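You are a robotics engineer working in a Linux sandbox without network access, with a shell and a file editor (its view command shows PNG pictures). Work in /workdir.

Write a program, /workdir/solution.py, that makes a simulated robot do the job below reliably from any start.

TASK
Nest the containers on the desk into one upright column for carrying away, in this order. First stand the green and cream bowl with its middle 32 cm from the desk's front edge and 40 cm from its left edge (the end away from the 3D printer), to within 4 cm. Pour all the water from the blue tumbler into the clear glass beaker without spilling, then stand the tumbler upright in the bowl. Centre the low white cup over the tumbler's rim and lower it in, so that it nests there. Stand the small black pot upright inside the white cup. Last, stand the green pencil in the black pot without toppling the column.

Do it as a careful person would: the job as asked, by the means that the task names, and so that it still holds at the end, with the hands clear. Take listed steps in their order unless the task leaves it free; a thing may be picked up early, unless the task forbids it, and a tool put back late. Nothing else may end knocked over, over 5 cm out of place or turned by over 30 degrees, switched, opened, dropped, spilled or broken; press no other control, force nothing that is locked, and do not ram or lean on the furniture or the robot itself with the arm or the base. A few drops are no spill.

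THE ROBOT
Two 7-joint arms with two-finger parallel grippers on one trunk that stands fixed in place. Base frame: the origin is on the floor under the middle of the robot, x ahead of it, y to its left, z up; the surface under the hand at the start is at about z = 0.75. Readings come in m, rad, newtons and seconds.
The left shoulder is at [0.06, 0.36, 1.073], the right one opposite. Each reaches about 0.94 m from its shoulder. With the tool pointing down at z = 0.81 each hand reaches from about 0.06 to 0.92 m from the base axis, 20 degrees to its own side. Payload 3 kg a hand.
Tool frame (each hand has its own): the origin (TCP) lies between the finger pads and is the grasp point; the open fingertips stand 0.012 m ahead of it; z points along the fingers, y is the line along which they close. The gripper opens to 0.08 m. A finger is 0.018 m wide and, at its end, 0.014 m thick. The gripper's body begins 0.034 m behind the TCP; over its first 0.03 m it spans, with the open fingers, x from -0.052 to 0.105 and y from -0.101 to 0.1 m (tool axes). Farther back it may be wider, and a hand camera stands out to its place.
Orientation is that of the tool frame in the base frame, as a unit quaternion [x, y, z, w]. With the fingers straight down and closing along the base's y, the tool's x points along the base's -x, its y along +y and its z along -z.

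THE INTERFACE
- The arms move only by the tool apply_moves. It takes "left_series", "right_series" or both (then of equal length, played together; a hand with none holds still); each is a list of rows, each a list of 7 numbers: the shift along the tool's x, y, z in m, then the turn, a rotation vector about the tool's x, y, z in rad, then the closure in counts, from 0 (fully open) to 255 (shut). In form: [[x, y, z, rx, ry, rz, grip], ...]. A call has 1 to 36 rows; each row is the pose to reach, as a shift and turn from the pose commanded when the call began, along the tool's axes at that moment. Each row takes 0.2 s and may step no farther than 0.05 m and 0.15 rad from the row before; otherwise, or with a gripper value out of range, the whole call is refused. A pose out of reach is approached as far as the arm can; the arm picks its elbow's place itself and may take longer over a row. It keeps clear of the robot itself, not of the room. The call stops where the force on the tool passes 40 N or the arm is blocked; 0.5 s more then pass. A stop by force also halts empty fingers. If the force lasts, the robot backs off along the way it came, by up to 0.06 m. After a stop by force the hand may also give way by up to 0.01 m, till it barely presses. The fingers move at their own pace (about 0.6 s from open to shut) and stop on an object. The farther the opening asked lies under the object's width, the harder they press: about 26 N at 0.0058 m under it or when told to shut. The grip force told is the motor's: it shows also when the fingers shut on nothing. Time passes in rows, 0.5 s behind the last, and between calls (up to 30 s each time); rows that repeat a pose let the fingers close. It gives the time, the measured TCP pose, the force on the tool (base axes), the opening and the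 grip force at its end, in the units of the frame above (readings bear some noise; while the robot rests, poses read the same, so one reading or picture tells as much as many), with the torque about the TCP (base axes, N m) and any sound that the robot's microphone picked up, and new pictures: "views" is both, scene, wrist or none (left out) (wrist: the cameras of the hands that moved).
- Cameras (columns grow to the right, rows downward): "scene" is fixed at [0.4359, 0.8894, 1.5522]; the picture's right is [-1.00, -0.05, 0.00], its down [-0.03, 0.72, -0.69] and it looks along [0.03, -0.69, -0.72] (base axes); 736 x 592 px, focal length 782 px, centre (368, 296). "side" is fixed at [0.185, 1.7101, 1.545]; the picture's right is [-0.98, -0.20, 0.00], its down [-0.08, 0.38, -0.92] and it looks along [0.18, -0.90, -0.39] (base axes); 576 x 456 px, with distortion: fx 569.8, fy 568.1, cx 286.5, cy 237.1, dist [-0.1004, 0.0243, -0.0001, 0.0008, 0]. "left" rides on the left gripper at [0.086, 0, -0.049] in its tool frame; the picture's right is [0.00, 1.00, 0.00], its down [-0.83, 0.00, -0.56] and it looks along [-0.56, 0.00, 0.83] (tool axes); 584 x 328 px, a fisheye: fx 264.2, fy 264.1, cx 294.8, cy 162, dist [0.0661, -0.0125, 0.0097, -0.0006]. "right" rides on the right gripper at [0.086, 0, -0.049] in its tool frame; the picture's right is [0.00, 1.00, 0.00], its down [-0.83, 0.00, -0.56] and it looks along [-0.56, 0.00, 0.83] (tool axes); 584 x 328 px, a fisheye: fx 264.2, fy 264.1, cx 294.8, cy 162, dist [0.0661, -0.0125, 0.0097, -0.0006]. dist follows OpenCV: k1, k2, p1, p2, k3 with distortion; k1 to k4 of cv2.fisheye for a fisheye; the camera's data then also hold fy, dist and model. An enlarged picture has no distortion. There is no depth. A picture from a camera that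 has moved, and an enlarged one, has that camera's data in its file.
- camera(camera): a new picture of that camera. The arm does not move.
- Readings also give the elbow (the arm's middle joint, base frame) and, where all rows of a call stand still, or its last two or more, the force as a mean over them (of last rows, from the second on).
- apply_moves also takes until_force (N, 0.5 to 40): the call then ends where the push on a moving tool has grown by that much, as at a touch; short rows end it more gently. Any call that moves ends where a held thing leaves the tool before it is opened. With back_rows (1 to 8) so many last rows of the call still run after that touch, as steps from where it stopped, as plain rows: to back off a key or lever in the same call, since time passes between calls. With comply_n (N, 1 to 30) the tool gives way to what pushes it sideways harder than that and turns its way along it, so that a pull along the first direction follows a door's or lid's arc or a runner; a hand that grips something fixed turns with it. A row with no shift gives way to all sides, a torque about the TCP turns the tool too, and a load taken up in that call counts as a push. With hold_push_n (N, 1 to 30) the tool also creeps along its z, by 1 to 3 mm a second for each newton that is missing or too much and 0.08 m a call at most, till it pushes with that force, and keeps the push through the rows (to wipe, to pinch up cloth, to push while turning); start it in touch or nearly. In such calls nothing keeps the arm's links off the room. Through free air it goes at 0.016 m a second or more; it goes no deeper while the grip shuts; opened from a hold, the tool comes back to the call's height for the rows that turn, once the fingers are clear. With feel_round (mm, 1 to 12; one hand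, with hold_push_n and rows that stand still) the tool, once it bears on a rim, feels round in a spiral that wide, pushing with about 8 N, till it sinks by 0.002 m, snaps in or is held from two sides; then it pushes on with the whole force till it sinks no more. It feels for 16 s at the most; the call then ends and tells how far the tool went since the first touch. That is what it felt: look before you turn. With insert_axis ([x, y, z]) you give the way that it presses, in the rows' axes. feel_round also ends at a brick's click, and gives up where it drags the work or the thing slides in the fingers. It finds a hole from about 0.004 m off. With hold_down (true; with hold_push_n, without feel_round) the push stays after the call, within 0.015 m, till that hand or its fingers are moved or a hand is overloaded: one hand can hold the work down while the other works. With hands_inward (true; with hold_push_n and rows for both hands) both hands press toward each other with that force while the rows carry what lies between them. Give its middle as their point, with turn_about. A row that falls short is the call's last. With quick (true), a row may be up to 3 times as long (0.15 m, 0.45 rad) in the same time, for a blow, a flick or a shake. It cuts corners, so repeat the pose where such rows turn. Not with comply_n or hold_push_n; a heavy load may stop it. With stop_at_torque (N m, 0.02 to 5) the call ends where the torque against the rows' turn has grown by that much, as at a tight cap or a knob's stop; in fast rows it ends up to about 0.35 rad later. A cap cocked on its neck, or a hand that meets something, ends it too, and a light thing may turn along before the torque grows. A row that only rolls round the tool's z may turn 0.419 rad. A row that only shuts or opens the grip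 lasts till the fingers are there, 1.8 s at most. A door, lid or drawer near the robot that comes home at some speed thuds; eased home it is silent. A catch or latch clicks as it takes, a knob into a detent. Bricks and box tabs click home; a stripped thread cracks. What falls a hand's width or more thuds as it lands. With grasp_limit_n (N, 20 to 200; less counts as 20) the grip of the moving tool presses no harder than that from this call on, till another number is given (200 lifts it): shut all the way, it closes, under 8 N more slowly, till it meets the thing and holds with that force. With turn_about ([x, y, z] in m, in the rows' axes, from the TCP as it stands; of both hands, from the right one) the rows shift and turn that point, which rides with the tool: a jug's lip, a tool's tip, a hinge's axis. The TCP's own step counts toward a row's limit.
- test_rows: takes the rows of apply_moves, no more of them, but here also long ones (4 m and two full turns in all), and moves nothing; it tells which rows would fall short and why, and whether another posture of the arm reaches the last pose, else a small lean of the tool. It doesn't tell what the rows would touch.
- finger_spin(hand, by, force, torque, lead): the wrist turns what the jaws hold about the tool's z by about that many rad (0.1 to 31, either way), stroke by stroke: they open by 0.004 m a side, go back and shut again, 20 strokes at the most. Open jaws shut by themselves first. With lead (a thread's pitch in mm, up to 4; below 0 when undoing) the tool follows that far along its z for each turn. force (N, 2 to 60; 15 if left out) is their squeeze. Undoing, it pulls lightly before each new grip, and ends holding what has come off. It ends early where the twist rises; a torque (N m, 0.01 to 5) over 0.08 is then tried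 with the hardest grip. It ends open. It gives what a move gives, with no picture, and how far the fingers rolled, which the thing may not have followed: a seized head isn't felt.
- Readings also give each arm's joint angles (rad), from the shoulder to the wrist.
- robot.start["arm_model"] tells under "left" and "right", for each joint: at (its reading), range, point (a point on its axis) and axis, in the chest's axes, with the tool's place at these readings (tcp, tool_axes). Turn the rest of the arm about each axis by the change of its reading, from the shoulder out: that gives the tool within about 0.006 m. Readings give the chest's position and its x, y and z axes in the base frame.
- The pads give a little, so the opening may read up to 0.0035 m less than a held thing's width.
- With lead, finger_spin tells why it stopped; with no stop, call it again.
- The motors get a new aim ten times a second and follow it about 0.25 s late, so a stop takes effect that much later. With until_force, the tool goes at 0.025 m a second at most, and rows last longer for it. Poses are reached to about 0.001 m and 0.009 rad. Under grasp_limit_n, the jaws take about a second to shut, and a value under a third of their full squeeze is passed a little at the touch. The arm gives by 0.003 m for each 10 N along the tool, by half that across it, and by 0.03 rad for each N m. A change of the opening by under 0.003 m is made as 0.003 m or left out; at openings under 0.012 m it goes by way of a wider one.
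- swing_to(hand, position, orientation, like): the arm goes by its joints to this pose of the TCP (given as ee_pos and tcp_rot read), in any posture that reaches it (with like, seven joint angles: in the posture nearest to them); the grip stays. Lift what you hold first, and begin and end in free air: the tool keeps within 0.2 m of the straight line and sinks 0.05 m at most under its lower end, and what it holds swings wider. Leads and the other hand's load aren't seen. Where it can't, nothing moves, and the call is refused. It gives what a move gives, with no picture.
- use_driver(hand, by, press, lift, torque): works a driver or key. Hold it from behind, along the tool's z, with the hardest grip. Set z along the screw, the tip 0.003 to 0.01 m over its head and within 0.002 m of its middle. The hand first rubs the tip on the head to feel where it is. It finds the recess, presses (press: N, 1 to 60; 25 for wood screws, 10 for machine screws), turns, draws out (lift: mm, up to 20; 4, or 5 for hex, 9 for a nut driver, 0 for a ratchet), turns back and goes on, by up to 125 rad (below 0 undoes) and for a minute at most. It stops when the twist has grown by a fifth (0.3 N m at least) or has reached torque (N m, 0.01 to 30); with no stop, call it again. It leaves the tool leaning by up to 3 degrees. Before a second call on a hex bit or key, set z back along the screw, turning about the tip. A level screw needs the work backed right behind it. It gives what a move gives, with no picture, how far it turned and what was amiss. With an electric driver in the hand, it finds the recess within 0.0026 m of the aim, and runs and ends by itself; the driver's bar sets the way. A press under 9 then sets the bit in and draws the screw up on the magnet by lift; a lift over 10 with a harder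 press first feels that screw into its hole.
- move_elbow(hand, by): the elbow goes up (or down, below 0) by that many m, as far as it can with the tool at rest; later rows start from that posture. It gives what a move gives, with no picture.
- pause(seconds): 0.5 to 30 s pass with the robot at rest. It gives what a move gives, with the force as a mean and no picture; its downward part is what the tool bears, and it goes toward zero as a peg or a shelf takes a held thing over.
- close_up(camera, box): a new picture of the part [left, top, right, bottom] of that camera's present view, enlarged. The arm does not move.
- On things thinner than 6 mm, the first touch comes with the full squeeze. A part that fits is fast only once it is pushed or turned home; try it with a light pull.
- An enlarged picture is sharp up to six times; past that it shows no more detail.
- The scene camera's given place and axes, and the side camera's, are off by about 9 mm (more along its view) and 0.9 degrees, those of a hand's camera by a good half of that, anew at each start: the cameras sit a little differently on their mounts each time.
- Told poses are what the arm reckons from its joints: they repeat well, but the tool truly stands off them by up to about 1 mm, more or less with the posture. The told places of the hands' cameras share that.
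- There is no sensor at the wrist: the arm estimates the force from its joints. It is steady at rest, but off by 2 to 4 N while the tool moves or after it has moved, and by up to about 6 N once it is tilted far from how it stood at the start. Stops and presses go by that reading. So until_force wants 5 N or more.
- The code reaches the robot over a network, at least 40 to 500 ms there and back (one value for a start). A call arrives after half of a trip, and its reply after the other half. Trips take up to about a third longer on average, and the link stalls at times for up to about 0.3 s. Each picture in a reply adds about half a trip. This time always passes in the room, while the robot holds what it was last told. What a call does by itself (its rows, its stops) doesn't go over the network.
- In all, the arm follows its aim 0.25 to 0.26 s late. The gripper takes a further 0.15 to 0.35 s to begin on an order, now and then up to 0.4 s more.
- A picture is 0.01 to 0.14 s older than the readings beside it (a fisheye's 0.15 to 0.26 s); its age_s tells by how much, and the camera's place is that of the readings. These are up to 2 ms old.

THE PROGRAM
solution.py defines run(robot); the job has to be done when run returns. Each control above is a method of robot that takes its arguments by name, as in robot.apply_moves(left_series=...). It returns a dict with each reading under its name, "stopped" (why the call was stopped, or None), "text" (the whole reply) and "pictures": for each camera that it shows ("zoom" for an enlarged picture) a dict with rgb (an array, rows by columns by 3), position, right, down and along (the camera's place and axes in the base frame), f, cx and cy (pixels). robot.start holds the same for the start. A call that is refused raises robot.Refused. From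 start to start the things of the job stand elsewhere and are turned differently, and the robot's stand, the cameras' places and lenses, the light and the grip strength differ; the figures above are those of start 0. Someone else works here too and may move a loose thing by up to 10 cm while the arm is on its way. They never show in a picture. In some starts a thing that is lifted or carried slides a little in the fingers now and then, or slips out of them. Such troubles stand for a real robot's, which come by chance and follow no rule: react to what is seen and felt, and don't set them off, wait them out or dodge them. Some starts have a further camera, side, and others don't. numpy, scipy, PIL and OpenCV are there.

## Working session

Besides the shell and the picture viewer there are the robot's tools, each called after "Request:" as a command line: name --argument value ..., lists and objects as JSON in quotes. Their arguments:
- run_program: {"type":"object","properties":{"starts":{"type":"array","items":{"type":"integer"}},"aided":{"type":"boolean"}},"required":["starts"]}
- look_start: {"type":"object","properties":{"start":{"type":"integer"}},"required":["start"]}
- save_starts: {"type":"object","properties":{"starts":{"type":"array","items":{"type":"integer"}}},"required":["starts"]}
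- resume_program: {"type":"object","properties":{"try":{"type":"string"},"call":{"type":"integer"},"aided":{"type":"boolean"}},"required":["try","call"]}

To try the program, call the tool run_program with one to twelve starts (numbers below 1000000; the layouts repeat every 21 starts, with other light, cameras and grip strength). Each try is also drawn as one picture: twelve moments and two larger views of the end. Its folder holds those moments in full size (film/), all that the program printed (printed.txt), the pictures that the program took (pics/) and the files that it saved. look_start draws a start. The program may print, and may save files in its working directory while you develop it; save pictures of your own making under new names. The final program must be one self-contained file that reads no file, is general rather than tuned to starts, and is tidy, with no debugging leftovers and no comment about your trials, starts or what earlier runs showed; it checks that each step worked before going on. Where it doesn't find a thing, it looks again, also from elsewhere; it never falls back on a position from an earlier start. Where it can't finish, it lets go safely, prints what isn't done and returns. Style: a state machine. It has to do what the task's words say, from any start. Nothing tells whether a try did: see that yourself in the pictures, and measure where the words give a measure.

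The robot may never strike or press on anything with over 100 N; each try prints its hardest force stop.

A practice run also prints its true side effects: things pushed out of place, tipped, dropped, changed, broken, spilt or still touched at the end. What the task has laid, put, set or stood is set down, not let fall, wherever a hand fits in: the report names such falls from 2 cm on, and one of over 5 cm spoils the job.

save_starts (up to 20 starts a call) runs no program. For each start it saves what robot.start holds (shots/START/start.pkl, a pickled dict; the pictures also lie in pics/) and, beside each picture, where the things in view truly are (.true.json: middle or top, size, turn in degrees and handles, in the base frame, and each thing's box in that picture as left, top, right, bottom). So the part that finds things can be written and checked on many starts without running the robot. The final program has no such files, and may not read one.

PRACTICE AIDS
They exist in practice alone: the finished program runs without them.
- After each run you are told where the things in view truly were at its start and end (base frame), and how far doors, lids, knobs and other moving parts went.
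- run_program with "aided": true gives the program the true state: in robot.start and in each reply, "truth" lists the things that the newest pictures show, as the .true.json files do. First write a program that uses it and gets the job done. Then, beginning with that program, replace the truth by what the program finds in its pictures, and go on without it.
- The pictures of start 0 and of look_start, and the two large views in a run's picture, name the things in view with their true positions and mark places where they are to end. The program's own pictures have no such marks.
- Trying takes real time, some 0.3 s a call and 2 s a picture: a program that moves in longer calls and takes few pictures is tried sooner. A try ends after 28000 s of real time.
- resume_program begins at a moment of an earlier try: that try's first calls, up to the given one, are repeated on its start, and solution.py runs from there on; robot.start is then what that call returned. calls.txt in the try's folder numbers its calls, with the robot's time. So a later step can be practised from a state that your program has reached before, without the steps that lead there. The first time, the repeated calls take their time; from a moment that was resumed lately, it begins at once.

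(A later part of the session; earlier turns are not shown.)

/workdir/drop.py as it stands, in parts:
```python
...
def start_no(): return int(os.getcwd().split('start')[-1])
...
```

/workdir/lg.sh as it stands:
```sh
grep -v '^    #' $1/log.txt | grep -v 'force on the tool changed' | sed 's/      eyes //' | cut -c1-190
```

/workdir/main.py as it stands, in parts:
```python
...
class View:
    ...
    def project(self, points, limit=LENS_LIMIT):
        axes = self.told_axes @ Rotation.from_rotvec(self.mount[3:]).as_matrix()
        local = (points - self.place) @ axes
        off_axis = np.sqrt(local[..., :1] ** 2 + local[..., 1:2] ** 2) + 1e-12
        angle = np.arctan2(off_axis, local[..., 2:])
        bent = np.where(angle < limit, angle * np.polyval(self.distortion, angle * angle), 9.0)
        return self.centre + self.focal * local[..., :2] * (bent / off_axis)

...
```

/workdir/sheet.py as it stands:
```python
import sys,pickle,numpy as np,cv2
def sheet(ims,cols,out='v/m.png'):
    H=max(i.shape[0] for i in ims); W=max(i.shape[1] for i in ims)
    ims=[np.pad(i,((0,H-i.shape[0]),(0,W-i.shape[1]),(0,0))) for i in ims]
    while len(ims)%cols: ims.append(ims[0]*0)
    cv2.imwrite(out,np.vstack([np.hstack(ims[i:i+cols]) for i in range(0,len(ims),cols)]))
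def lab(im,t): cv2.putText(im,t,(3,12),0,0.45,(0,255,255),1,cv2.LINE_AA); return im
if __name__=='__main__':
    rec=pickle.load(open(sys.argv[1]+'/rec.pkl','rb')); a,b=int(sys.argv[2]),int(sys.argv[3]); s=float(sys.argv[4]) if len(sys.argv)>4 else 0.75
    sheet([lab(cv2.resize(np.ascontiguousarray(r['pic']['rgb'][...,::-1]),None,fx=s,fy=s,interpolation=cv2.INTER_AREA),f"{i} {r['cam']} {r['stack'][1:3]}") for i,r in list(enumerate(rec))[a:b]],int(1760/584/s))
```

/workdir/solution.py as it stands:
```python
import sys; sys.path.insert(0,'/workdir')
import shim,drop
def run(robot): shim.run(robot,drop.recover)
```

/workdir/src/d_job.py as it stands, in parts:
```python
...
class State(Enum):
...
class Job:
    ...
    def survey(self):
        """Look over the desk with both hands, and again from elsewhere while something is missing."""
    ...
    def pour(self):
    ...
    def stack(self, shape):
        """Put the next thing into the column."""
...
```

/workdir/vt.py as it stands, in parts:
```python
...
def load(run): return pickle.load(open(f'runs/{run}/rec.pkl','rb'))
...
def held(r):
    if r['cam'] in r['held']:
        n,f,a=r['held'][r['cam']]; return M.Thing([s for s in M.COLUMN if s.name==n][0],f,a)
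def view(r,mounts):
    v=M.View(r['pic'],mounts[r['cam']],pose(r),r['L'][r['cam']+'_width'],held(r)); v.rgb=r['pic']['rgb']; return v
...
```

Request:
run_program --starts '[26,27,35,17,18,19]' --aided true

```text
start 26: the program ran to its end; ended at 386 s after 174 calls; force stops 0; side effects: none; picture: runs/019_start26/film.png
truly, at the start (base frame, m): bowl middle [0.662, -0.063, 0.783], turned 81.0 degrees; black desk top top [0.6, 0.07, 0.75], turned -90.0 degrees; water tumbler middle [0.577, 0.214, 0.798], turned 13.0 degrees; lab beaker middle [0.784, 0.106, 0.797], turned -78.0 degrees; bowl top [0.662, -0.063, 0.754], turned 81.0 degrees; desiccant cup middle [0.508, 0.003, 0.773], turned -22.0 degrees; printed pot middle [0.494, 0.136, 0.779], turned 177.0 degrees; silica cup top [0.508, 0.003, 0.754], turned -22.0 degrees; pencil middle [0.527, -0.174, 0.754], turned -108.0 degrees; tool stand top [0.494, 0.136, 0.754], turned 177.0 degrees; print head lead middle [0.566, -0.359, 1.046]; gantry lead middle [0.711, -0.318, 0.896]; head end stop middle [0.555, -0.381, 0.942], slid to -0.0 (shut 0.0, open 0.002); gantry end stop middle [0.613, -0.324, 0.886], slid to -0.0 (shut 0.0, open 0.002); parts bin middle [0.913, -0.112, 1.262], turned -90.0 degrees; spray button middle [0.528, -0.24, 0.858], slid to -0.0 (shut 0.0, open 0.004)
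truly, at the end (base frame, m): bowl middle [0.634, 0.049, 0.783], turned 115.0 degrees; black desk top top [0.6, 0.07, 0.75], turned -90.0 degrees; water tumbler middle [0.634, 0.049, 0.802], turned -31.0 degrees; lab beaker middle [0.784, 0.106, 0.797], turned -78.0 degrees; bowl top [0.634, 0.049, 0.754], turned 115.0 degrees; desiccant cup middle [0.634, 0.049, 0.825], turned -5.0 degrees; printed pot middle [0.636, 0.049, 0.836], turned 176.0 degrees; silica cup top [0.634, 0.049, 0.807], turned -5.0 degrees; pencil middle [0.628, 0.039, 0.868], turned 48.0 degrees; tool stand top [0.636, 0.049, 0.811], turned 176.0 degrees; filament middle [0.556, -0.524, 1.144]; taped box flap middle [0.473, 0.787, 0.878], turned to 238.0 degrees (shut 0.0, open 255.0); home key middle [0.421, -0.677, 0.803], slid to -0.0 (shut 0.0, open 0.002); print key middle [0.439, -0.677, 0.811], slid to -0.0 (shut 0.0, open 0.002); file key middle [0.421, -0.709, 0.803], slid to -0.0 (shut 0.0, open 0.002); preheat key middle [0.439, -0.709, 0.811], slid to -0.0 (shut 0.0, open 0.002)
truly, parts that move: head end stop slides from 0 (shut) to 2 (open) mm: -0 at the start, -0 to -0 on the way, -0 at the end; gantry end stop slides from 0 (shut) to 2 (open) mm: -0 at the start, -0 to -0 on the way, -0 at the end; spray button slides from 0 (shut) to 4 (open) mm: -0 at the start, -0 to -0 on the way, -0 at the end; home key slides from 0 (shut) to 2 (open) mm: -0 at the start, -0 to -0 on the way, -0 at the end; print key slides from 0 (shut) to 2 (open) mm: -0 at the start, -0 to -0 on the way, -0 at the end; file key slides from 0 (shut) to 2 (open) mm: -0 at the start, -0 to -0 on the way, -0 at the end; preheat key slides from 0 (shut) to 2 (open) mm: -0 at the start, -0 to -0 on the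 way, -0 at the end; print head slides from 0 (shut) to 170 (open) mm: 0 at the start, 0 to 0 on the way, 0 at the end
stacked 5

start 27: the program ran to its end; ended at 602 s after 275 calls; force stops 0; side effects: none; picture: runs/019_start27/film.png
truly, at the start (base frame, m): bowl middle [0.825, -0.088, 0.783], turned -90.0 degrees; black desk top top [0.7, 0.07, 0.75], turned -90.0 degrees; water tumbler middle [0.452, 0.11, 0.798], turned 101.0 degrees; lab beaker middle [0.488, 0.269, 0.797], turned -19.0 degrees; bowl top [0.825, -0.088, 0.754], turned -90.0 degrees; desiccant cup middle [0.497, -0.24, 0.773], turned -8.0 degrees; printed pot middle [0.584, 0.023, 0.779], turned 94.0 degrees; silica cup top [0.497, -0.24, 0.754], turned -8.0 degrees; pencil middle [0.627, -0.174, 0.754], turned -108.0 degrees; tool stand top [0.584, 0.023, 0.754], turned 94.0 degrees; print head lead middle [0.666, -0.359, 1.046]; head end stop middle [0.655, -0.382, 0.942], slid to -0.0 (shut 0.0, open 0.002); spray button middle [0.628, -0.24, 0.858], slid to -0.0 (shut 0.0, open 0.004); gantry end stop middle [0.713, -0.324, 0.886], slid to -0.0 (shut 0.0, open 0.002); print head middle [0.638, -0.428, 0.925], slid to 0.0 (shut 0.0, open 0.17); filament middle [0.656, -0.524, 1.144]
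truly, at the end (base frame, m): bowl middle [0.727, 0.034, 0.783], turned -95.0 degrees; black desk top top [0.7, 0.07, 0.75], turned -90.0 degrees; water tumbler middle [0.732, 0.034, 0.802], turned 42.0 degrees; lab beaker middle [0.488, 0.269, 0.797], turned -19.0 degrees; bowl top [0.727, 0.034, 0.754], turned -95.0 degrees; desiccant cup middle [0.731, 0.034, 0.825], turned -9.0 degrees; printed pot middle [0.73, 0.036, 0.836], turned 150.0 degrees; silica cup top [0.731, 0.034, 0.807], turned -9.0 degrees; pencil middle [0.742, 0.042, 0.868], turned -150.0 degrees; tool stand top [0.73, 0.035, 0.811], turned 150.0 degrees; filament middle [0.656, -0.524, 1.144]
truly, parts that move: head end stop slides from 0 (shut) to 2 (open) mm: -0 at the start, -0 to -0 on the way, -0 at the end; spray button slides from 0 (shut) to 4 (open) mm: -0 at the start, -0 to -0 on the way, -0 at the end; gantry end stop slides from 0 (shut) to 2 (open) mm: -0 at the start, -0 to -0 on the way, -0 at the end; print head slides from 0 (shut) to 170 (open) mm: 0 at the start, 0 to 0 on the way, 0 at the end; printer power switch turns from -12 (shut) to 12 (open) degrees: -12 at the start, -12 to -12 on the way, -12 at the end
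stacked 5

start 35: the program ran to its end; ended at 405 s after 163 calls; force stops 0; side effects: none; picture: runs/019_start35/film.png
truly, at the start (base frame, m): bowl middle [0.813, -0.104, 0.783], turned -173.0 degrees; black desk top top [0.7, 0.02, 0.75], turned -90.0 degrees; water tumbler middle [0.425, -0.05, 0.798], turned 86.0 degrees; lab beaker middle [0.76, 0.334, 0.797], turned 152.0 degrees; bowl top [0.813, -0.104, 0.754], turned -173.0 degrees; desiccant cup middle [0.727, -0.29, 0.773], turned -105.0 degrees; printed pot middle [0.493, -0.292, 0.779], turned -5.0 degrees; silica cup top [0.727, -0.29, 0.754], turned -105.0 degrees; pencil middle [0.627, -0.224, 0.754], turned -108.0 degrees; tool stand top [0.493, -0.292, 0.754], turned -5.0 degrees; print head lead middle [0.666, -0.409, 1.046]; head end stop middle [0.655, -0.431, 0.942], slid to -0.0 (shut 0.0, open 0.002); filament middle [0.656, -0.574, 1.144]; print head middle [0.638, -0.478, 0.925], slid to 0.0 (shut 0.0, open 0.17); spray button middle [0.628, -0.29, 0.858], slid to -0.0 (shut 0.0, open 0.004); gantry end stop middle [0.713, -0.374, 0.886], slid to -0.0 (shut 0.0, open 0.002)
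truly, at the end (base frame, m): bowl middle [0.72, 0.004, 0.783], turned -171.0 degrees; black desk top top [0.7, 0.02, 0.75], turned -90.0 degrees; water tumbler middle [0.72, 0.004, 0.802], turned 41.0 degrees; lab beaker middle [0.76, 0.334, 0.797], turned 152.0 degrees; bowl top [0.72, 0.004, 0.754], turned -171.0 degrees; desiccant cup middle [0.72, 0.004, 0.832], turned -43.0 degrees; printed pot middle [0.72, 0.004, 0.843], turned 26.0 degrees; silica cup top [0.721, 0.004, 0.814], turned -43.0 degrees; pencil middle [0.718, -0.009, 0.875], turned 86.0 degrees; tool stand top [0.72, 0.004, 0.818], turned 26.0 degrees; filament middle [0.656, -0.574, 1.144]
truly, parts that move: head end stop slides from 0 (shut) to 2 (open) mm: -0 at the start, -0 to -0 on the way, -0 at the end; print head slides from 0 (shut) to 170 (open) mm: 0 at the start, 0 to 0 on the way, 0 at the end; spray button slides from 0 (shut) to 4 (open) mm: -0 at the start, -0 to -0 on the way, -0 at the end; gantry end stop slides from 0 (shut) to 2 (open) mm: -0 at the start, -0 to -0 on the way, -0 at the end; right box flap turns from 0 (shut) to 255 (open) degrees: 246 at the start, 246 to 246 on the way, 246 at the end; printer power switch turns from -12 (shut) to 12 (open) degrees: -12 at the start, -12 to -12 on the way, -12 at the end
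stacked 5

start 17: the program ran to its end; ended at 389 s after 165 calls; force stops 0; side effects: none; picture: runs/019_start17/film.png
truly, at the start (base frame, m): bowl middle [0.775, -0.13, 0.783], turned 161.0 degrees; black desk top top [0.65, 0.07, 0.75], turned -90.0 degrees; water tumbler middle [0.444, 0.231, 0.798], turned 165.0 degrees; lab beaker middle [0.742, 0.271, 0.797], turned 98.0 degrees; bowl top [0.775, -0.13, 0.754], turned 161.0 degrees; desiccant cup middle [0.549, 0.019, 0.773], turned -140.0 degrees; printed pot middle [0.456, 0.046, 0.779], turned -71.0 degrees; silica cup top [0.549, 0.019, 0.754], turned -140.0 degrees; pencil middle [0.577, -0.174, 0.754], turned -108.0 degrees; tool stand top [0.456, 0.046, 0.754], turned -71.0 degrees; print head lead middle [0.616, -0.359, 1.046]; spray button middle [0.578, -0.24, 0.858], slid to -0.0 (shut 0.0, open 0.004); gantry end stop middle [0.663, -0.324, 0.886], slid to -0.0 (shut 0.0, open 0.002); spray bottle middle [0.578, -0.24, 0.798], turned -142.0 degrees; sticky note middle [0.411, -0.135, 0.754], its own corners [[0.371, -0.1, 0.753], [0.377, -0.175, 0.753], [0.452, -0.169, 0.754], [0.446, -0.094, 0.754]], 100% lying open; sticky note pad middle [0.411, -0.135, 0.751], turned -85.0 degrees
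truly, at the end (base frame, m): bowl middle [0.68, 0.059, 0.783], turned 145.0 degrees; black desk top top [0.65, 0.07, 0.75], turned -90.0 degrees; water tumbler middle [0.681, 0.058, 0.802], turned 92.0 degrees; lab beaker middle [0.742, 0.271, 0.797], turned 98.0 degrees; bowl top [0.68, 0.059, 0.754], turned 145.0 degrees; desiccant cup middle [0.681, 0.058, 0.825], turned -140.0 degrees; printed pot middle [0.68, 0.056, 0.836], turned -163.0 degrees; silica cup top [0.681, 0.058, 0.807], turned -140.0 degrees; pencil middle [0.671, 0.047, 0.869], turned 46.0 degrees; tool stand top [0.68, 0.056, 0.811], turned -163.0 degrees; filament middle [0.606, -0.524, 1.144]; home key middle [0.471, -0.677, 0.803], slid to -0.0 (shut 0.0, open 0.002); print key middle [0.489, -0.677, 0.811], slid to -0.0 (shut 0.0, open 0.002); taped box flap middle [0.523, 0.787, 0.878], turned to 238.0 degrees (shut 0.0, open 255.0); file key middle [0.471, -0.709, 0.803], slid to -0.0 (shut 0.0, open 0.002); preheat key middle [0.489, -0.709, 0.811], slid to -0.0 (shut 0.0, open 0.002)
truly, parts that move: spray button slides from 0 (shut) to 4 (open) mm: -0 at the start, -0 to -0 on the way, -0 at the end; gantry end stop slides from 0 (shut) to 2 (open) mm: -0 at the start, -0 to -0 on the way, -0 at the end; home key slides from 0 (shut) to 2 (open) mm: -0 at the start, -0 to -0 on the way, -0 at the end; print key slides from 0 (shut) to 2 (open) mm: -0 at the start, -0 to -0 on the way, -0 at the end; file key slides from 0 (shut) to 2 (open) mm: -0 at the start, -0 to -0 on the way, -0 at the end; taped box flap turns from 0 (shut) to 255 (open) degrees: 238 at the start, 238 to 238 on the way, 238 at the end; preheat key slides from 0 (shut) to 2 (open) mm: -0 at the start, -0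 to -0 on the way, -0 at the end; head end stop slides from 0 (shut) to 2 (open) mm: -0 at the start, -0 to -0 on the way, -0 at the end
stacked 5

start 18: the program ran to its end; ended at 533 s after 224 calls; force stops 0; side effects: none; picture: runs/019_start18/film.png
truly, at the start (base frame, m): bowl middle [0.773, -0.176, 0.783], turned -170.0 degrees; black desk top top [0.7, 0.07, 0.75], turned -90.0 degrees; water tumbler middle [0.586, 0.251, 0.798], turned 151.0 degrees; lab beaker middle [0.758, 0.22, 0.797], turned 3.0 degrees; bowl top [0.773, -0.176, 0.754], turned -170.0 degrees; desiccant cup middle [0.623, 0.024, 0.773], turned -16.0 degrees; printed pot middle [0.534, -0.043, 0.779], turned -153.0 degrees; silica cup top [0.623, 0.024, 0.754], turned -16.0 degrees; pencil middle [0.627, -0.174, 0.754], turned -108.0 degrees; tool stand top [0.534, -0.043, 0.754], turned -153.0 degrees; print head lead middle [0.666, -0.359, 1.046]; filament middle [0.656, -0.524, 1.144]; rubber foot middle [0.96, -0.143, 1.242], turned -90.0 degrees; gantry end stop middle [0.713, -0.324, 0.886], slid to -0.0 (shut 0.0, open 0.002); print head middle [0.638, -0.428, 0.925], slid to 0.0 (shut 0.0, open 0.17); spray button middle [0.628, -0.24, 0.858], slid to -0.0 (shut 0.0, open 0.004)
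truly, at the end (base frame, m): bowl middle [0.716, 0.045, 0.783], turned -146.0 degrees; black desk top top [0.7, 0.07, 0.75], turned -90.0 degrees; water tumbler middle [0.716, 0.045, 0.802], turned 106.0 degrees; lab beaker middle [0.758, 0.22, 0.797], turned 3.0 degrees; bowl top [0.716, 0.045, 0.754], turned -146.0 degrees; desiccant cup middle [0.716, 0.045, 0.825], turned -23.0 degrees; printed pot middle [0.719, 0.044, 0.836], turned 60.0 degrees; silica cup top [0.716, 0.045, 0.807], turned -23.0 degrees; pencil middle [0.716, 0.032, 0.869], turned 89.0 degrees; tool stand top [0.719, 0.045, 0.811], turned 60.0 degrees; filament middle [0.656, -0.524, 1.144]
truly, parts that move: gantry end stop slides from 0 (shut) to 2 (open) mm: -0 at the start, -0 to -0 on the way, -0 at the end; print head slides from 0 (shut) to 170 (open) mm: 0 at the start, 0 to 0 on the way, 0 at the end; spray button slides from 0 (shut) to 4 (open) mm: -0 at the start, -0 to -0 on the way, -0 at the end; head end stop slides from 0 (shut) to 2 (open) mm: -0 at the start, -0 to -0 on the way, -0 at the end; printer power switch turns from -12 (shut) to 12 (open) degrees: -12 at the start, -12 to -12 on the way, -12 at the end
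stacked 5

start 19: the program ran to its end; ended at 613 s after 263 calls; force stops 0; side effects: none; picture: runs/019_start19/film.png
truly, at the start (base frame, m): bowl middle [0.845, -0.041, 0.783], turned 37.0 degrees; black desk top top [0.7, 0.02, 0.75], turned -90.0 degrees; water tumbler middle [0.489, 0.163, 0.798], turned -21.0 degrees; lab beaker middle [0.749, 0.347, 0.797], turned 142.0 degrees; bowl top [0.845, -0.041, 0.754], turned 37.0 degrees; desiccant cup middle [0.808, -0.219, 0.773], turned 100.0 degrees; printed pot middle [0.533, -0.215, 0.779], turned -175.0 degrees; silica cup top [0.808, -0.219, 0.754], turned 100.0 degrees; pencil middle [0.627, -0.224, 0.754], turned -108.0 degrees; tool stand top [0.533, -0.215, 0.754], turned -175.0 degrees; print head lead middle [0.665, -0.409, 1.046]; spray button middle [0.628, -0.29, 0.858], slid to -0.0 (shut 0.0, open 0.004); tape roll middle [0.991, 0.176, 1.262], turned -90.0 degrees; wooden block middle [1.004, 0.178, 1.24], turned -90.0 degrees; pennant key tag middle [0.65, 0.287, 0.753], turned -142.0 degrees; pennant key tag middle [0.558, 0.308, 0.753], turned -137.0 degrees
truly, at the end (base frame, m): bowl middle [0.726, 0.004, 0.783], turned 44.0 degrees; black desk top top [0.7, 0.02, 0.75], turned -90.0 degrees; water tumbler middle [0.728, 0.003, 0.802], turned -60.0 degrees; lab beaker middle [0.749, 0.347, 0.797], turned 142.0 degrees; bowl top [0.726, 0.004, 0.754], turned 44.0 degrees; desiccant cup middle [0.728, 0.003, 0.825], turned 120.0 degrees; printed pot middle [0.729, 0.005, 0.836], turned -106.0 degrees; silica cup top [0.728, 0.003, 0.807], turned 120.0 degrees; pencil middle [0.726, -0.008, 0.868], turned 70.0 degrees; tool stand top [0.729, 0.005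, 0.811], turned -106.0 degrees; filament middle [0.656, -0.574, 1.144]
truly, parts that move: spray button slides from 0 (shut) to 4 (open) mm: -0 at the start, -0 to -0 on the way, -0 at the end; right box flap turns from 0 (shut) to 255 (open) degrees: 246 at the start, 246 to 246 on the way, 246 at the end; gantry end stop slides from 0 (shut) to 2 (open) mm: -0 at the start, -0 to -0 on the way, -0 at the end; printer power switch turns from -12 (shut) to 12 (open) degrees: -12 at the start, -12 to -12 on the way, -12 at the end
stacked 5
```

```bash
cd /workdir; for s in 26 27 35 17 18 19; do echo == $s; sh lg.sh runs/019_start$s | sed -n '/DROP/,$p' | grep 'DROP\|setback\|STAND_\|NEST\|MOVED\|!!' | grep -v 'MOVED pencil' | cut -c1-130 | sed 's/^ *//' | head -24; done
```

```text
== 26
DROP cup r 0.08 foot z 0.114
setback: let fall
NEST_CUP
** MOVED desiccant cup [0.51, 0.012, 0.773] -> [0.474, -0.059, 0.773] tilt 0
** MOVED desiccant cup [0.634, 0.05, 0.84] -> [0.634, 0.049, 0.826] tilt 1
STAND_POT
STAND_PENCIL
== 27
DROP pot r 0.059 foot z 0.119
** MOVED water tumbler [0.729, 0.034, 0.802] -> [0.732, 0.034, 0.802] tilt 0
setback: let fall
STAND_UP
STAND_POT
!! stopped in row 7 (left hand): the held thing left the tool; the commanded pose is now the measured one
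setback: the left arm stopped: stopped in row 7 (left hand): the held thing left the tool; the commanded pose is now the measure
STAND_UP
STAND_POT
STAND_PENCIL
== 35
DROP pot r 0.091 foot z 0.091
setback: let fall
STAND_POT
STAND_PENCIL
== 17
DROP pot r 0.09 foot z 0.089
setback: let fall
STAND_POT
** MOVED bowl [0.676, 0.059, 0.783] -> [0.68, 0.059, 0.783] tilt 0
** MOVED water tumbler [0.677, 0.058, 0.802] -> [0.681, 0.058, 0.802] tilt 0
** MOVED desiccant cup [0.678, 0.058, 0.826] -> [0.681, 0.058, 0.826] tilt 1
STAND_PENCIL
== 18
DROP pot r 0.078 foot z 0.106
setback: let fall
STAND_UP
STAND_POT
STAND_PENCIL
== 19
DROP pot r 0.078 foot z 0.105
setback: let fall
STAND_UP
** MOVED printed pot [0.784, -0.209, 0.782] -> [0.787, -0.209, 0.779] tilt 0
STAND_POT
!! stopped in row 6 (right hand): the held thing left the tool; the commanded pose is now the measured one
setback: the right arm stopped: stopped in row 6 (right hand): the held thing left the tool; the commanded pose is now the measu
STAND_POT
STAND_PENCIL
```

```bash
cd /workdir && cat > t34.py <<'EOF'
from vt import *
import sys,glob
ims=[]
for d in sorted(sum((glob.glob(f'runs/{a}*') for a in sys.argv[1:]),[])):
    rec=load(d[5:]); ks=[i for i,r in enumerate(rec) if 'pour' in r['stack']]
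    r=rec[ks[-1]]; v=view(r,{'left':np.zeros(6),'right':np.zeros(6)}); t=v.held[0]
    u=v.project((t.foot+0.05*t.axis)[None])[0].astype(int); im=r['pic']['rgb'][max(u[1]-130,0):u[1]+130,u[0]-130:u[0]+130,::-1]
    ims.append(lab(cv2.resize(np.ascontiguousarray(im),None,fx=1.3,fy=1.3,interpolation=cv2.INTER_CUBIC),d[5:]))
sheet(ims[:15],5)
EOF
python3 t34.py 019 018 015_start3
```

```text
(no output)
```

View /workdir/v/m.png

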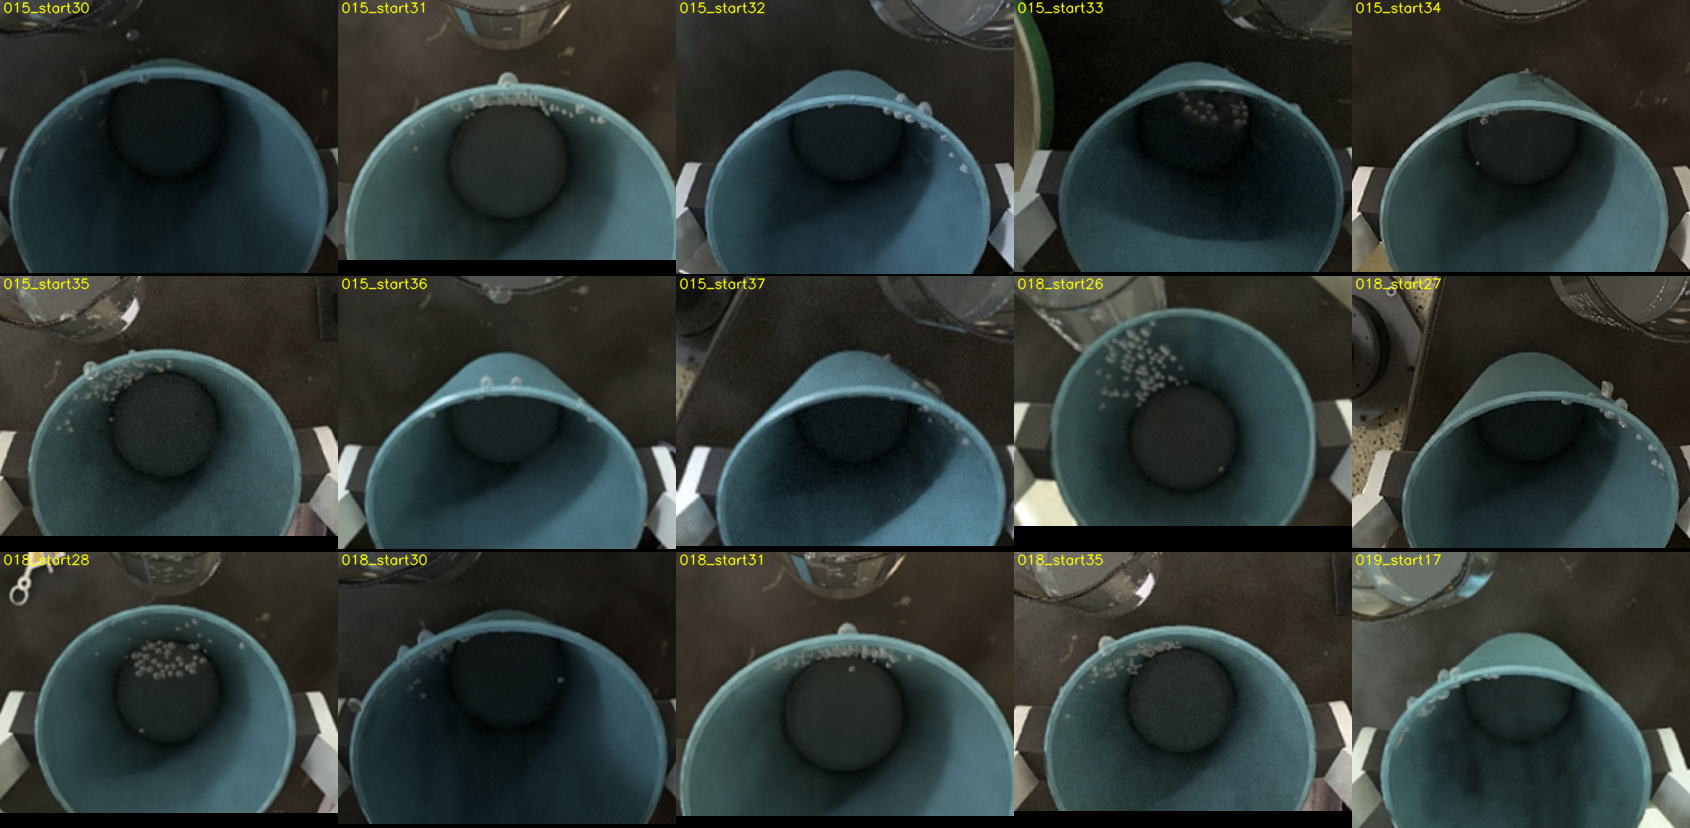

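```bash
cd /workdir; grep -h "level=" runs/018_start2[68]/log.txt runs/018_start3[015]/log.txt runs/019*/log.txt | cut -c1-70 | awk 'NR%3==0'; python3 - <<'EOF'
import pickle
r=pickle.load(open('/workdir/runs/018_start28/rec.pkl','rb'))
print(r[7]['truth']['water tumbler'],r[7]['truth']['lab beaker'])
print(r[-1]['truth']['water tumbler'],r[-1]['truth']['lab beaker'])
EOF
```

```text
      eyes pic16 tumbler m=1.00 iv=0.47 level=0.04960395074271284 | bo
      eyes pic16 tumbler m=1.00 iv=0.41 level=0.0477341340648465 | bow
      eyes pic16 tumbler m=1.00 iv=0.59 level=0.052728432084292565 | b
      eyes pic16 tumbler m=1.00 iv=0.32 level=0.049262026287303695 | b
      eyes pic16 tumbler m=1.00 iv=0.35 level=0.04800634869838594 | bo
      eyes pic16 tumbler m=1.00 iv=0.59 level=0.047370491029575246 | b
      eyes pic22 tumbler m=1.00 iv=0.60 level=0.04718162755398703 | bo
      eyes pic26 tumbler m=1.00 iv=0.41 level=0.04908760383919197 | bo
      eyes pic16 tumbler m=1.00 iv=0.38 level=0.049123716537514794 | b
      eyes pic16 tumbler m=1.00 iv=0.59 level=0.046750819377648356 | b
      eyes pic16 tumbler m=1.00 iv=0.32 level=0.04795637473340719 | bo
{'name': 'water tumbler', 'centre': [0.423, 0.146, 0.798], 'size': [0.072, 0.07, 0.095], 'yaw': -158.0, 'tilt': 0, 'foot_top_z': [0.75, 0.845]} {'name': 'lab beaker', 'centre': [0.688, 0.318, 0.797], 'size': [0.075, 0.071, 0.095], 'yaw': -150.0, 'tilt': 0, 'foot_top_z': [0.75, 0.845]}
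{'name': 'water tumbler', 'centre': [0.672, 0.005, 0.802], 'size': [0.072, 0.07, 0.095], 'yaw': 160.0, 'tilt': 0, 'foot_top_z': [0.754, 0.849]} {'name': 'lab beaker', 'centre': [0.688, 0.318, 0.797], 'size': [0.075, 0.071, 0.095], 'yaw': -150.0, 'tilt': 0, 'foot_top_z': [0.75, 0.845]}
```

```bash
cd /workdir && cat >> drop.py <<'EOF'
def tilt(M,job,rec):
    n=start_no(); top,wait=[(104,15),(118,0),(132,0)][(n-21)//21]
    M.POUR_TILTS=np.radians(np.append(np.linspace(0,104,19),np.linspace(104,top,5)[1:] if top>104 else []))
    call=job.link.call
    def c(name,**k):
        if name=='pause' and k['seconds']==2.5: k['seconds']+=wait
        return call(name,**k)
    job.link.call=c
    def run():
        st=job.survey()
        while st!=M.State.POUR: st={M.State.PLACE_BOWL:job.place_bowl,M.State.MAKE_ROOM:job.make_room}[st]()
        job.pour(); job.stack(M.TUMBLER)
    job.run=run
EOF
sed -i 's/drop.recover/drop.tilt/' solution.py
```

```text
(no output)
```

Request:
run_program --starts '[26,47,68,49]' --aided true

```text
start 26: the program ran to its end; ended at 180 s after 68 calls; force stops 0; side effects: none; picture: runs/020_start26/film.png
truly, at the start (base frame, m): bowl middle [0.662, -0.063, 0.783], turned 81.0 degrees; black desk top top [0.6, 0.07, 0.75], turned -90.0 degrees; water tumbler middle [0.577, 0.214, 0.798], turned 13.0 degrees; lab beaker middle [0.784, 0.106, 0.797], turned -78.0 degrees; bowl top [0.662, -0.063, 0.754], turned 81.0 degrees; desiccant cup middle [0.508, 0.003, 0.773], turned -22.0 degrees; printed pot middle [0.494, 0.136, 0.779], turned 177.0 degrees; silica cup top [0.508, 0.003, 0.754], turned -22.0 degrees; pencil middle [0.527, -0.174, 0.754], turned -108.0 degrees; tool stand top [0.494, 0.136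, 0.754], turned 177.0 degrees; print head lead middle [0.566, -0.359, 1.046]; gantry lead middle [0.711, -0.318, 0.896]; head end stop middle [0.555, -0.381, 0.942], slid to -0.0 (shut 0.0, open 0.002); gantry end stop middle [0.613, -0.324, 0.886], slid to -0.0 (shut 0.0, open 0.002); parts bin middle [0.913, -0.112, 1.262], turned -90.0 degrees; spray button middle [0.528, -0.24, 0.858], slid to -0.0 (shut 0.0, open 0.004)
truly, at the end (base frame, m): bowl middle [0.632, 0.048, 0.783], turned 113.0 degrees; black desk top top [0.6, 0.07, 0.75], turned -90.0 degrees; water tumbler middle [0.63, 0.048, 0.802], turned -17.0 degrees; lab beaker middle [0.784, 0.106, 0.797], turned -78.0 degrees; bowl top [0.632, 0.048, 0.754], turned 113.0 degrees; desiccant cup middle [0.508, 0.003, 0.773], turned -22.0 degrees; printed pot middle [0.494, 0.136, 0.779], turned 177.0 degrees; silica cup top [0.508, 0.003, 0.754], turned -22.0 degrees; pencil middle [0.527, -0.174, 0.754], turned -108.0 degrees; tool stand top [0.494, 0.136, 0.754], turned 177.0 degrees; spray button middle [0.528, -0.24, 0.858], slid to -0.0 (shut 0.0, open 0.004); brass nozzle middle [0.823, 0.236, 0.757], turned -65.0 degrees; brass nozzle middle [0.815, 0.253, 0.757], turned -90.0 degrees; nozzle packet middle [0.809, 0.25, 0.757], turned -90.0 degrees; spray bottle middle [0.528, -0.24, 0.798], turned -142.0 degrees; filament middle [0.556, -0.524, 1.144]
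truly, parts that move: head end stop slides from 0 (shut) to 2 (open) mm: -0 at the start, -0 to -0 on the way, -0 at the end; gantry end stop slides from 0 (shut) to 2 (open) mm: -0 at the start, -0 to -0 on the way, -0 at the end; spray button slides from 0 (shut) to 4 (open) mm: -0 at the start, -0 to -0 on the way, -0 at the end; home key slides from 0 (shut) to 2 (open) mm: -0 at the start, -0 to -0 on the way, -0 at the end; print key slides from 0 (shut) to 2 (open) mm: -0 at the start, -0 to -0 on the way, -0 at the end; file key slides from 0 (shut) to 2 (open) mm: -0 at the start, -0 to -0 on the way, -0 at the end; preheat key slides from 0 (shut) to 2 (open) mm: -0 at the start, -0 to -0 on the way, -0 at the end; print head slides from 0 (shut) to 170 (open) mm: 0 at the start, 0 to 0 on the way, 0 at the end
stacked 2

start 47: the program ran to its end; ended at 167 s after 68 calls; force stops 0; side effects: none; picture: runs/020_start47/film.png
truly, at the start (base frame, m): bowl middle [0.662, -0.063, 0.783], turned 81.0 degrees; black desk top top [0.6, 0.07, 0.75], turned -90.0 degrees; water tumbler middle [0.577, 0.214, 0.798], turned 13.0 degrees; lab beaker middle [0.784, 0.106, 0.797], turned -78.0 degrees; bowl top [0.662, -0.063, 0.754], turned 81.0 degrees; desiccant cup middle [0.508, 0.003, 0.773], turned -22.0 degrees; printed pot middle [0.494, 0.136, 0.779], turned 177.0 degrees; silica cup top [0.508, 0.003, 0.754], turned -22.0 degrees; pencil middle [0.527, -0.174, 0.754], turned -108.0 degrees; tool stand top [0.494, 0.136, 0.754], turned 177.0 degrees; print head lead middle [0.566, -0.359, 1.046]; parts bin middle [0.913, -0.112, 1.262], turned -90.0 degrees; gantry lead middle [0.711, -0.319, 0.896]; head end stop middle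 [0.555, -0.382, 0.942], slid to -0.0 (shut 0.0, open 0.002); parts bin middle [0.913, -0.005, 1.262], turned -90.0 degrees; gantry end stop middle [0.613, -0.324, 0.886], slid to -0.0 (shut 0.0, open 0.002)
truly, at the end (base frame, m): bowl middle [0.633, 0.051, 0.783], turned 111.0 degrees; black desk top top [0.6, 0.07, 0.75], turned -90.0 degrees; water tumbler middle [0.633, 0.05, 0.802], turned -16.0 degrees; lab beaker middle [0.784, 0.106, 0.797], turned -78.0 degrees; bowl top [0.633, 0.051, 0.754], turned 111.0 degrees; desiccant cup middle [0.508, 0.003, 0.773], turned -22.0 degrees; printed pot middle [0.494, 0.136, 0.779], turned 177.0 degrees; silica cup top [0.508, 0.003, 0.754], turned -22.0 degrees; pencil middle [0.527, -0.174, 0.754], turned -108.0 degrees; tool stand top [0.494, 0.136, 0.754], turned 177.0 degrees; spray button middle [0.528, -0.24, 0.858], slid to -0.0 (shut 0.0, open 0.004); brass nozzle middle [0.823, 0.236, 0.757], turned -65.0 degrees; brass nozzle middle [0.815, 0.253, 0.757], turned -90.0 degrees; nozzle packet middle [0.809, 0.25, 0.757], turned -90.0 degrees; filament middle [0.556, -0.524, 1.144]; spray bottle middle [0.528, -0.24, 0.798], turned -142.0 degrees
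truly, parts that move: head end stop slides from 0 (shut) to 2 (open) mm: -0 at the start, -0 to -0 on the way, -0 at the end; gantry end stop slides from 0 (shut) to 2 (open) mm: -0 at the start, -0 to -0 on the way, -0 at the end; home key slides from 0 (shut) to 2 (open) mm: -0 at the start, -0 to -0 on the way, -0 at the end; print key slides from 0 (shut) to 2 (open) mm: -0 at the start, -0 to -0 on the way, -0 at the end; file key slides from 0 (shut) to 2 (open) mm: -0 at the start, -0 to -0 on the way, -0 at the end; preheat key slides from 0 (shut) to 2 (open) mm: -0 at the start, -0 to -0 on the way, -0 at the end; taped box flap turns from 0 (shut) to 255 (open) degrees: 238 at the start, 238 to 238 on the way, 238 at the end; spray button slides from 0 (shut) to 4 (open) mm: -0 at the start, -0 to -0 on the way, -0 at the end
stacked 2

start 68: the program ran to its end; ended at 205 s after 69 calls; force stops 0; side effects: none; picture: runs/020_start68/film.png
truly, at the start (base frame, m): bowl middle [0.662, -0.063, 0.783], turned 81.0 degrees; black desk top top [0.6, 0.07, 0.75], turned -90.0 degrees; water tumbler middle [0.577, 0.214, 0.798], turned 13.0 degrees; lab beaker middle [0.784, 0.106, 0.797], turned -78.0 degrees; bowl top [0.662, -0.063, 0.754], turned 81.0 degrees; desiccant cup middle [0.508, 0.003, 0.773], turned -22.0 degrees; printed pot middle [0.494, 0.136, 0.779], turned 177.0 degrees; silica cup top [0.508, 0.003, 0.754], turned -22.0 degrees; pencil middle [0.527, -0.174, 0.754], turned -108.0 degrees; tool stand top [0.494, 0.136, 0.754], turned 177.0 degrees; print head lead middle [0.566, -0.359, 1.046]; parts bin middle [0.913, -0.005, 1.262], turned -90.0 degrees; spray button middle [0.528, -0.24, 0.858],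 slid to -0.0 (shut 0.0, open 0.004); gantry end stop middle [0.613, -0.324, 0.886], slid to -0.0 (shut 0.0, open 0.002); gantry lead middle [0.711, -0.319, 0.896]; tape roll middle [0.891, 0.226, 1.262], turned -90.0 degrees
truly, at the end (base frame, m): bowl middle [0.633, 0.047, 0.783], turned 111.0 degrees; black desk top top [0.6, 0.07, 0.75], turned -90.0 degrees; water tumbler middle [0.633, 0.047, 0.802], turned -16.0 degrees; lab beaker middle [0.784, 0.106, 0.797], turned -78.0 degrees; bowl top [0.633, 0.047, 0.754], turned 111.0 degrees; desiccant cup middle [0.508, 0.003, 0.773], turned -22.0 degrees; printed pot middle [0.494, 0.136, 0.779], turned 177.0 degrees; silica cup top [0.508, 0.003, 0.754], turned -22.0 degrees; pencil middle [0.527, -0.174, 0.754], turned -108.0 degrees; tool stand top [0.494, 0.136, 0.754], turned 177.0 degrees; spray button middle [0.528, -0.24, 0.858], slid to -0.0 (shut 0.0, open 0.004); brass nozzle middle [0.823, 0.236, 0.757], turned -65.0 degrees; brass nozzle middle [0.815, 0.253, 0.757], turned -90.0 degrees; nozzle packet middle [0.809, 0.25, 0.757], turned -90.0 degrees; filament middle [0.556, -0.524, 1.144]; spray bottle middle [0.528, -0.24, 0.798], turned -142.0 degrees
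truly, parts that move: spray button slides from 0 (shut) to 4 (open) mm: -0 at the start, -0 to -0 on the way, -0 at the end; gantry end stop slides from 0 (shut) to 2 (open) mm: -0 at the start, -0 to -0 on the way, -0 at the end; home key slides from 0 (shut) to 2 (open) mm: -0 at the start, -0 to -0 on the way, -0 at the end; print key slides from 0 (shut) to 2 (open) mm: -0 at the start, -0 to -0 on the way, -0 at the end; file key slides from 0 (shut) to 2 (open) mm: -0 at the start, -0 to -0 on the way, -0 at the end; preheat key slides from 0 (shut) to 2 (open) mm: -0 at the start, -0 to -0 on the way, -0 at the end; taped box flap turns from 0 (shut) to 255 (open) degrees: 238 at the start, 238 to 238 on the way, 238 at the end; head end stop slides from 0 (shut) to 2 (open) mm: -0 at the start, -0 to -0 on the way, -0 at the end
stacked 2

start 49: the program ran to its end; ended at 129 s after 52 calls; force stops 0; side effects: beaker tipped; beaker was pushed out of place; water tumbler is still touched; picture: runs/020_start49/film.png
truly, at the start (base frame, m): bowl middle [0.753, -0.072, 0.783], turned -65.0 degrees; black desk top top [0.65, 0.02, 0.75], turned -90.0 degrees; water tumbler middle [0.423, 0.146, 0.798], turned -158.0 degrees; lab beaker middle [0.688, 0.318, 0.797], turned -150.0 degrees; bowl top [0.753, -0.072, 0.754], turned -65.0 degrees; desiccant cup middle [0.492, -0.027, 0.773], turned -115.0 degrees; printed pot middle [0.478, -0.291, 0.779], turned 152.0 degrees; silica cup top [0.492, -0.027, 0.754], turned -115.0 degrees; pencil middle [0.577, -0.224, 0.754], turned -108.0 degrees; tool stand top [0.478, -0.291, 0.754], turned 152.0 degrees; print head lead middle [0.615, -0.409, 1.046]; spray button middle [0.578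, -0.29, 0.858], slid to -0.0 (shut 0.0, open 0.004); gantry end stop middle [0.663, -0.374, 0.886], slid to -0.0 (shut 0.0, open 0.002); pennant key tag middle [0.6, 0.287, 0.753], turned -142.0 degrees; filament middle [0.606, -0.574, 1.144]; pennant key tag middle [0.508, 0.308, 0.753], turned -137.0 degrees
truly, at the end (base frame, m): bowl middle [0.672, -0.001, 0.783], turned -62.0 degrees; black desk top top [0.65, 0.02, 0.75], turned -90.0 degrees; water tumbler middle [0.7, 0.399, 0.8], turned -149.0 degrees; lab beaker middle [0.791, 0.449, 0.037], turned -105.0 degrees; bowl top [0.672, -0.001, 0.754], turned -62.0 degrees; desiccant cup middle [0.492, -0.027, 0.773], turned -115.0 degrees; printed pot middle [0.478, -0.291, 0.779], turned 152.0 degrees; silica cup top [0.492, -0.027, 0.754], turned -115.0 degrees; pencil middle [0.577, -0.224, 0.754], turned -108.0 degrees; tool stand top [0.478, -0.291, 0.754], turned 152.0 degrees; right box flap middle [0.698, 0.573, 0.862], turned to 246.0 degrees (shut 0.0, open 255.0); printed test tower middle [0.87, 0.32, 0.871], turned -90.0 degrees; pennant key tag middle [0.6, 0.287, 0.753], turned -142.0 degrees; cable winder middle [0.82, 0.514, 0.754], turned -178.0 degrees; acrylic sheet middle [0.796, 0.592, 0.751], turned -90.0 degrees; pennant key tag middle [0.508, 0.308, 0.753], turned -137.0 degrees
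truly, parts that move: spray button slides from 0 (shut) to 4 (open) mm: -0 at the start, -0 to -0 on the way, -0 at the end; gantry end stop slides from 0 (shut) to 2 (open) mm: -0 at the start, -0 to -0 on the way, -0 at the end; right box flap turns from 0 (shut) to 255 (open) degrees: 246 at the start, 246 to 246 on the way, 246 at the end; home key slides from 0 (shut) to 2 (open) mm: -0 at the start, -0 to -0 on the way, -0 at the end; print head slides from 0 (shut) to 170 (open) mm: 0 at the start, 0 to 0 on the way, 0 at the end; taped box flap turns from 0 (shut) to 255 (open) degrees: 238 at the start, 238 to 238 on the way, 238 at the end; print key slides from 0 (shut) to 2 (open) mm: -0 at the start, -0 to -0 on the way, -0 at the end
EXC
```

```bash
cd /workdir && tail -42 runs/020_start49/log.txt | grep -v '^  File\|^    [a-z~^]' | sed 's/ q=\[[^]]*\]//' | cut -c1-200; python3 t34.py 020_start26 020_start47 020_start68 018_start26 019_start26
```

```text
      eyes pic10 bowl m=0.66 iv=0.48 | bow [0,-1,-1] tum [0,-1,-1] bea [-3,-2,0] cup [-1,0,-1] pot [0,2,0] pen [-1,0,0] spr [0,-2,0]
    #29 t=86.0 set_opening<take<place_bowl l n=3 p=[0.733, -0.002, 0.801] w=0.0034 ypr=[15.0, -0.0, 12.0]
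      ** MOVED bowl [0.753, -0.072, 0.783] -> [0.756, -0.07, 0.784] tilt 1
    #30 t=87.7 take<place_bowl l n=5 p=[0.733, -0.002, 0.82] w=0.0034 ypr=[15.0, -0.0, 12.0] heldErr=[-3.0, 1.0, -2.0] tilt=1
      slide 0.0
    #32 t=91.0 travel<put<put_on_desk l n=9 p=[0.649, 0.07, 0.821] w=0.0034 ypr=[15.0, -0.0, 12.0] heldErr=[-3.0, 1.0, -1.0] tilt=0
      eyes pic12  | bow - tum [0,-1,-1] bea [-3,-2,0] cup [-1,0,-1] pot [0,2,0] pen [-1,0,0] spr [0,-2,0]
    #34 t=92.6 put<put_on_desk<place_bowl l n=3 p=[0.649, 0.07, 0.814] w=0.0034 ypr=[15.0, -0.0, 12.0] heldErr=[-4.0, 1.0, -1.0] tilt=1
    #35 t=94.3 put<put_on_desk<place_bowl l n=5 p=[0.649, 0.069, 0.8] w=0.0034 ypr=[15.0, -0.0, 12.0] heldErr=[-4.0, 1.0, -2.0] tilt=1
    #36 t=96.8 set_opening<release<put l n=3 p=[0.649, 0.069, 0.8] w=0.0394 ypr=[15.0, -0.0, 13.0]
    #37 t=98.7 release<put<put_on_desk l n=6 p=[0.649, 0.069, 0.828] w=0.0394 ypr=[15.0, -0.0, 13.0]
    #38 t=100.6 release<put<put_on_desk l n=6 p=[0.649, 0.069, 0.885] w=0.0394 ypr=[15.0, -0.0, 12.0]
      eyes pic13 bowl m=1.00 iv=0.93 | bow [-1,0,-1] tum [0,-1,-1] bea [-3,-2,0] cup [-1,0,-1] pot [0,2,0] pen [-1,0,0] spr [0,-2,0]
    #40 t=106.5 travel<approach<take l n=10 p=[0.424, 0.144, 0.93] w=0.0796 ypr=[15.0, -0.0, 13.0]
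      eyes pic14 tumbler m=1.00 iv=1.00 level=0.04434756134855633 | bow [-1,0,-1] tum [-1,-1,-1] bea [-3,-2,0] cup [-1,0,-1] pot [0,2,0] pen [-1,0,0] spr [0,-2,0]
    #42 t=108.7 approach<take<pour l n=6 p=[0.423, 0.145, 0.868] w=0.0796 ypr=[15.0, -30.0, -0.0]
      eyes pic15 tumbler m=1.00 iv=0.90 level=0.04539848933131674 | bow [-1,0,-1] tum [-1,-1,-1] bea [-3,-2,0] cup [-1,0,-1] pot [0,2,0] pen [-1,0,0] spr [0,-2,0]
    #44 t=110.4 take<pour l n=3 p=[0.424, 0.146, 0.864] w=0.0796 ypr=[15.0, -30.0, 0.0]
    #45 t=112.7 take<pour l n=7 p=[0.423, 0.145, 0.831] w=0.0796 ypr=[15.0, -30.0, -0.0]
      eyes pic16 tumbler m=1.00 iv=0.57 level=0.04599508847450873 | bow [-1,0,-1] tum [-1,-1,-1] bea [-3,-2,0] cup [-1,0,-1] pot [0,2,0] pen [-1,0,0] spr [0,-2,0]
    #47 t=115.3 set_opening<take<pour l n=3 p=[0.423, 0.145, 0.831] w=0.07 ypr=[15.0, -30.0, -0.0]
    #48 t=117.0 take<pour l n=5 p=[0.423, 0.145, 0.851] w=0.07 ypr=[15.0, -30.0, -0.0] heldErr=[-0.0, 0.0, -0.0] tilt=0
      slide 0.5
    #50 t=123.2 travel<pour l n=22 p=[0.624, 0.247, 0.933] w=0.0697 ypr=[15.0, -30.0, -0.0] heldErr=[-2.0, 0.0, 23.0] tilt=0
    #51 t=128.2 travel<pour l n=22 p=[0.709, 0.404, 0.853] w=0.0697 ypr=[23.0, -30.0, -0.0] heldErr=[-1.0, 0.0, 22.0] tilt=0
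      !! heard: thud
      ** MOVED lab beaker [0.688, 0.318, 0.797] -> [0.791, 0.449, 0.037] tilt 89
      slide 0.0
      eyes pic18 beaker m=0.51 iv=0.87 | bow [-1,0,-1] tum - bea [-152,-58,760] cup [-1,0,-1] pot [0,2,0] pen [-1,0,0] spr [0,-2,0]
Traceback (most recent call last):
main.Setback: the left arm has no clear way to pour
real 179 cpu 24
```

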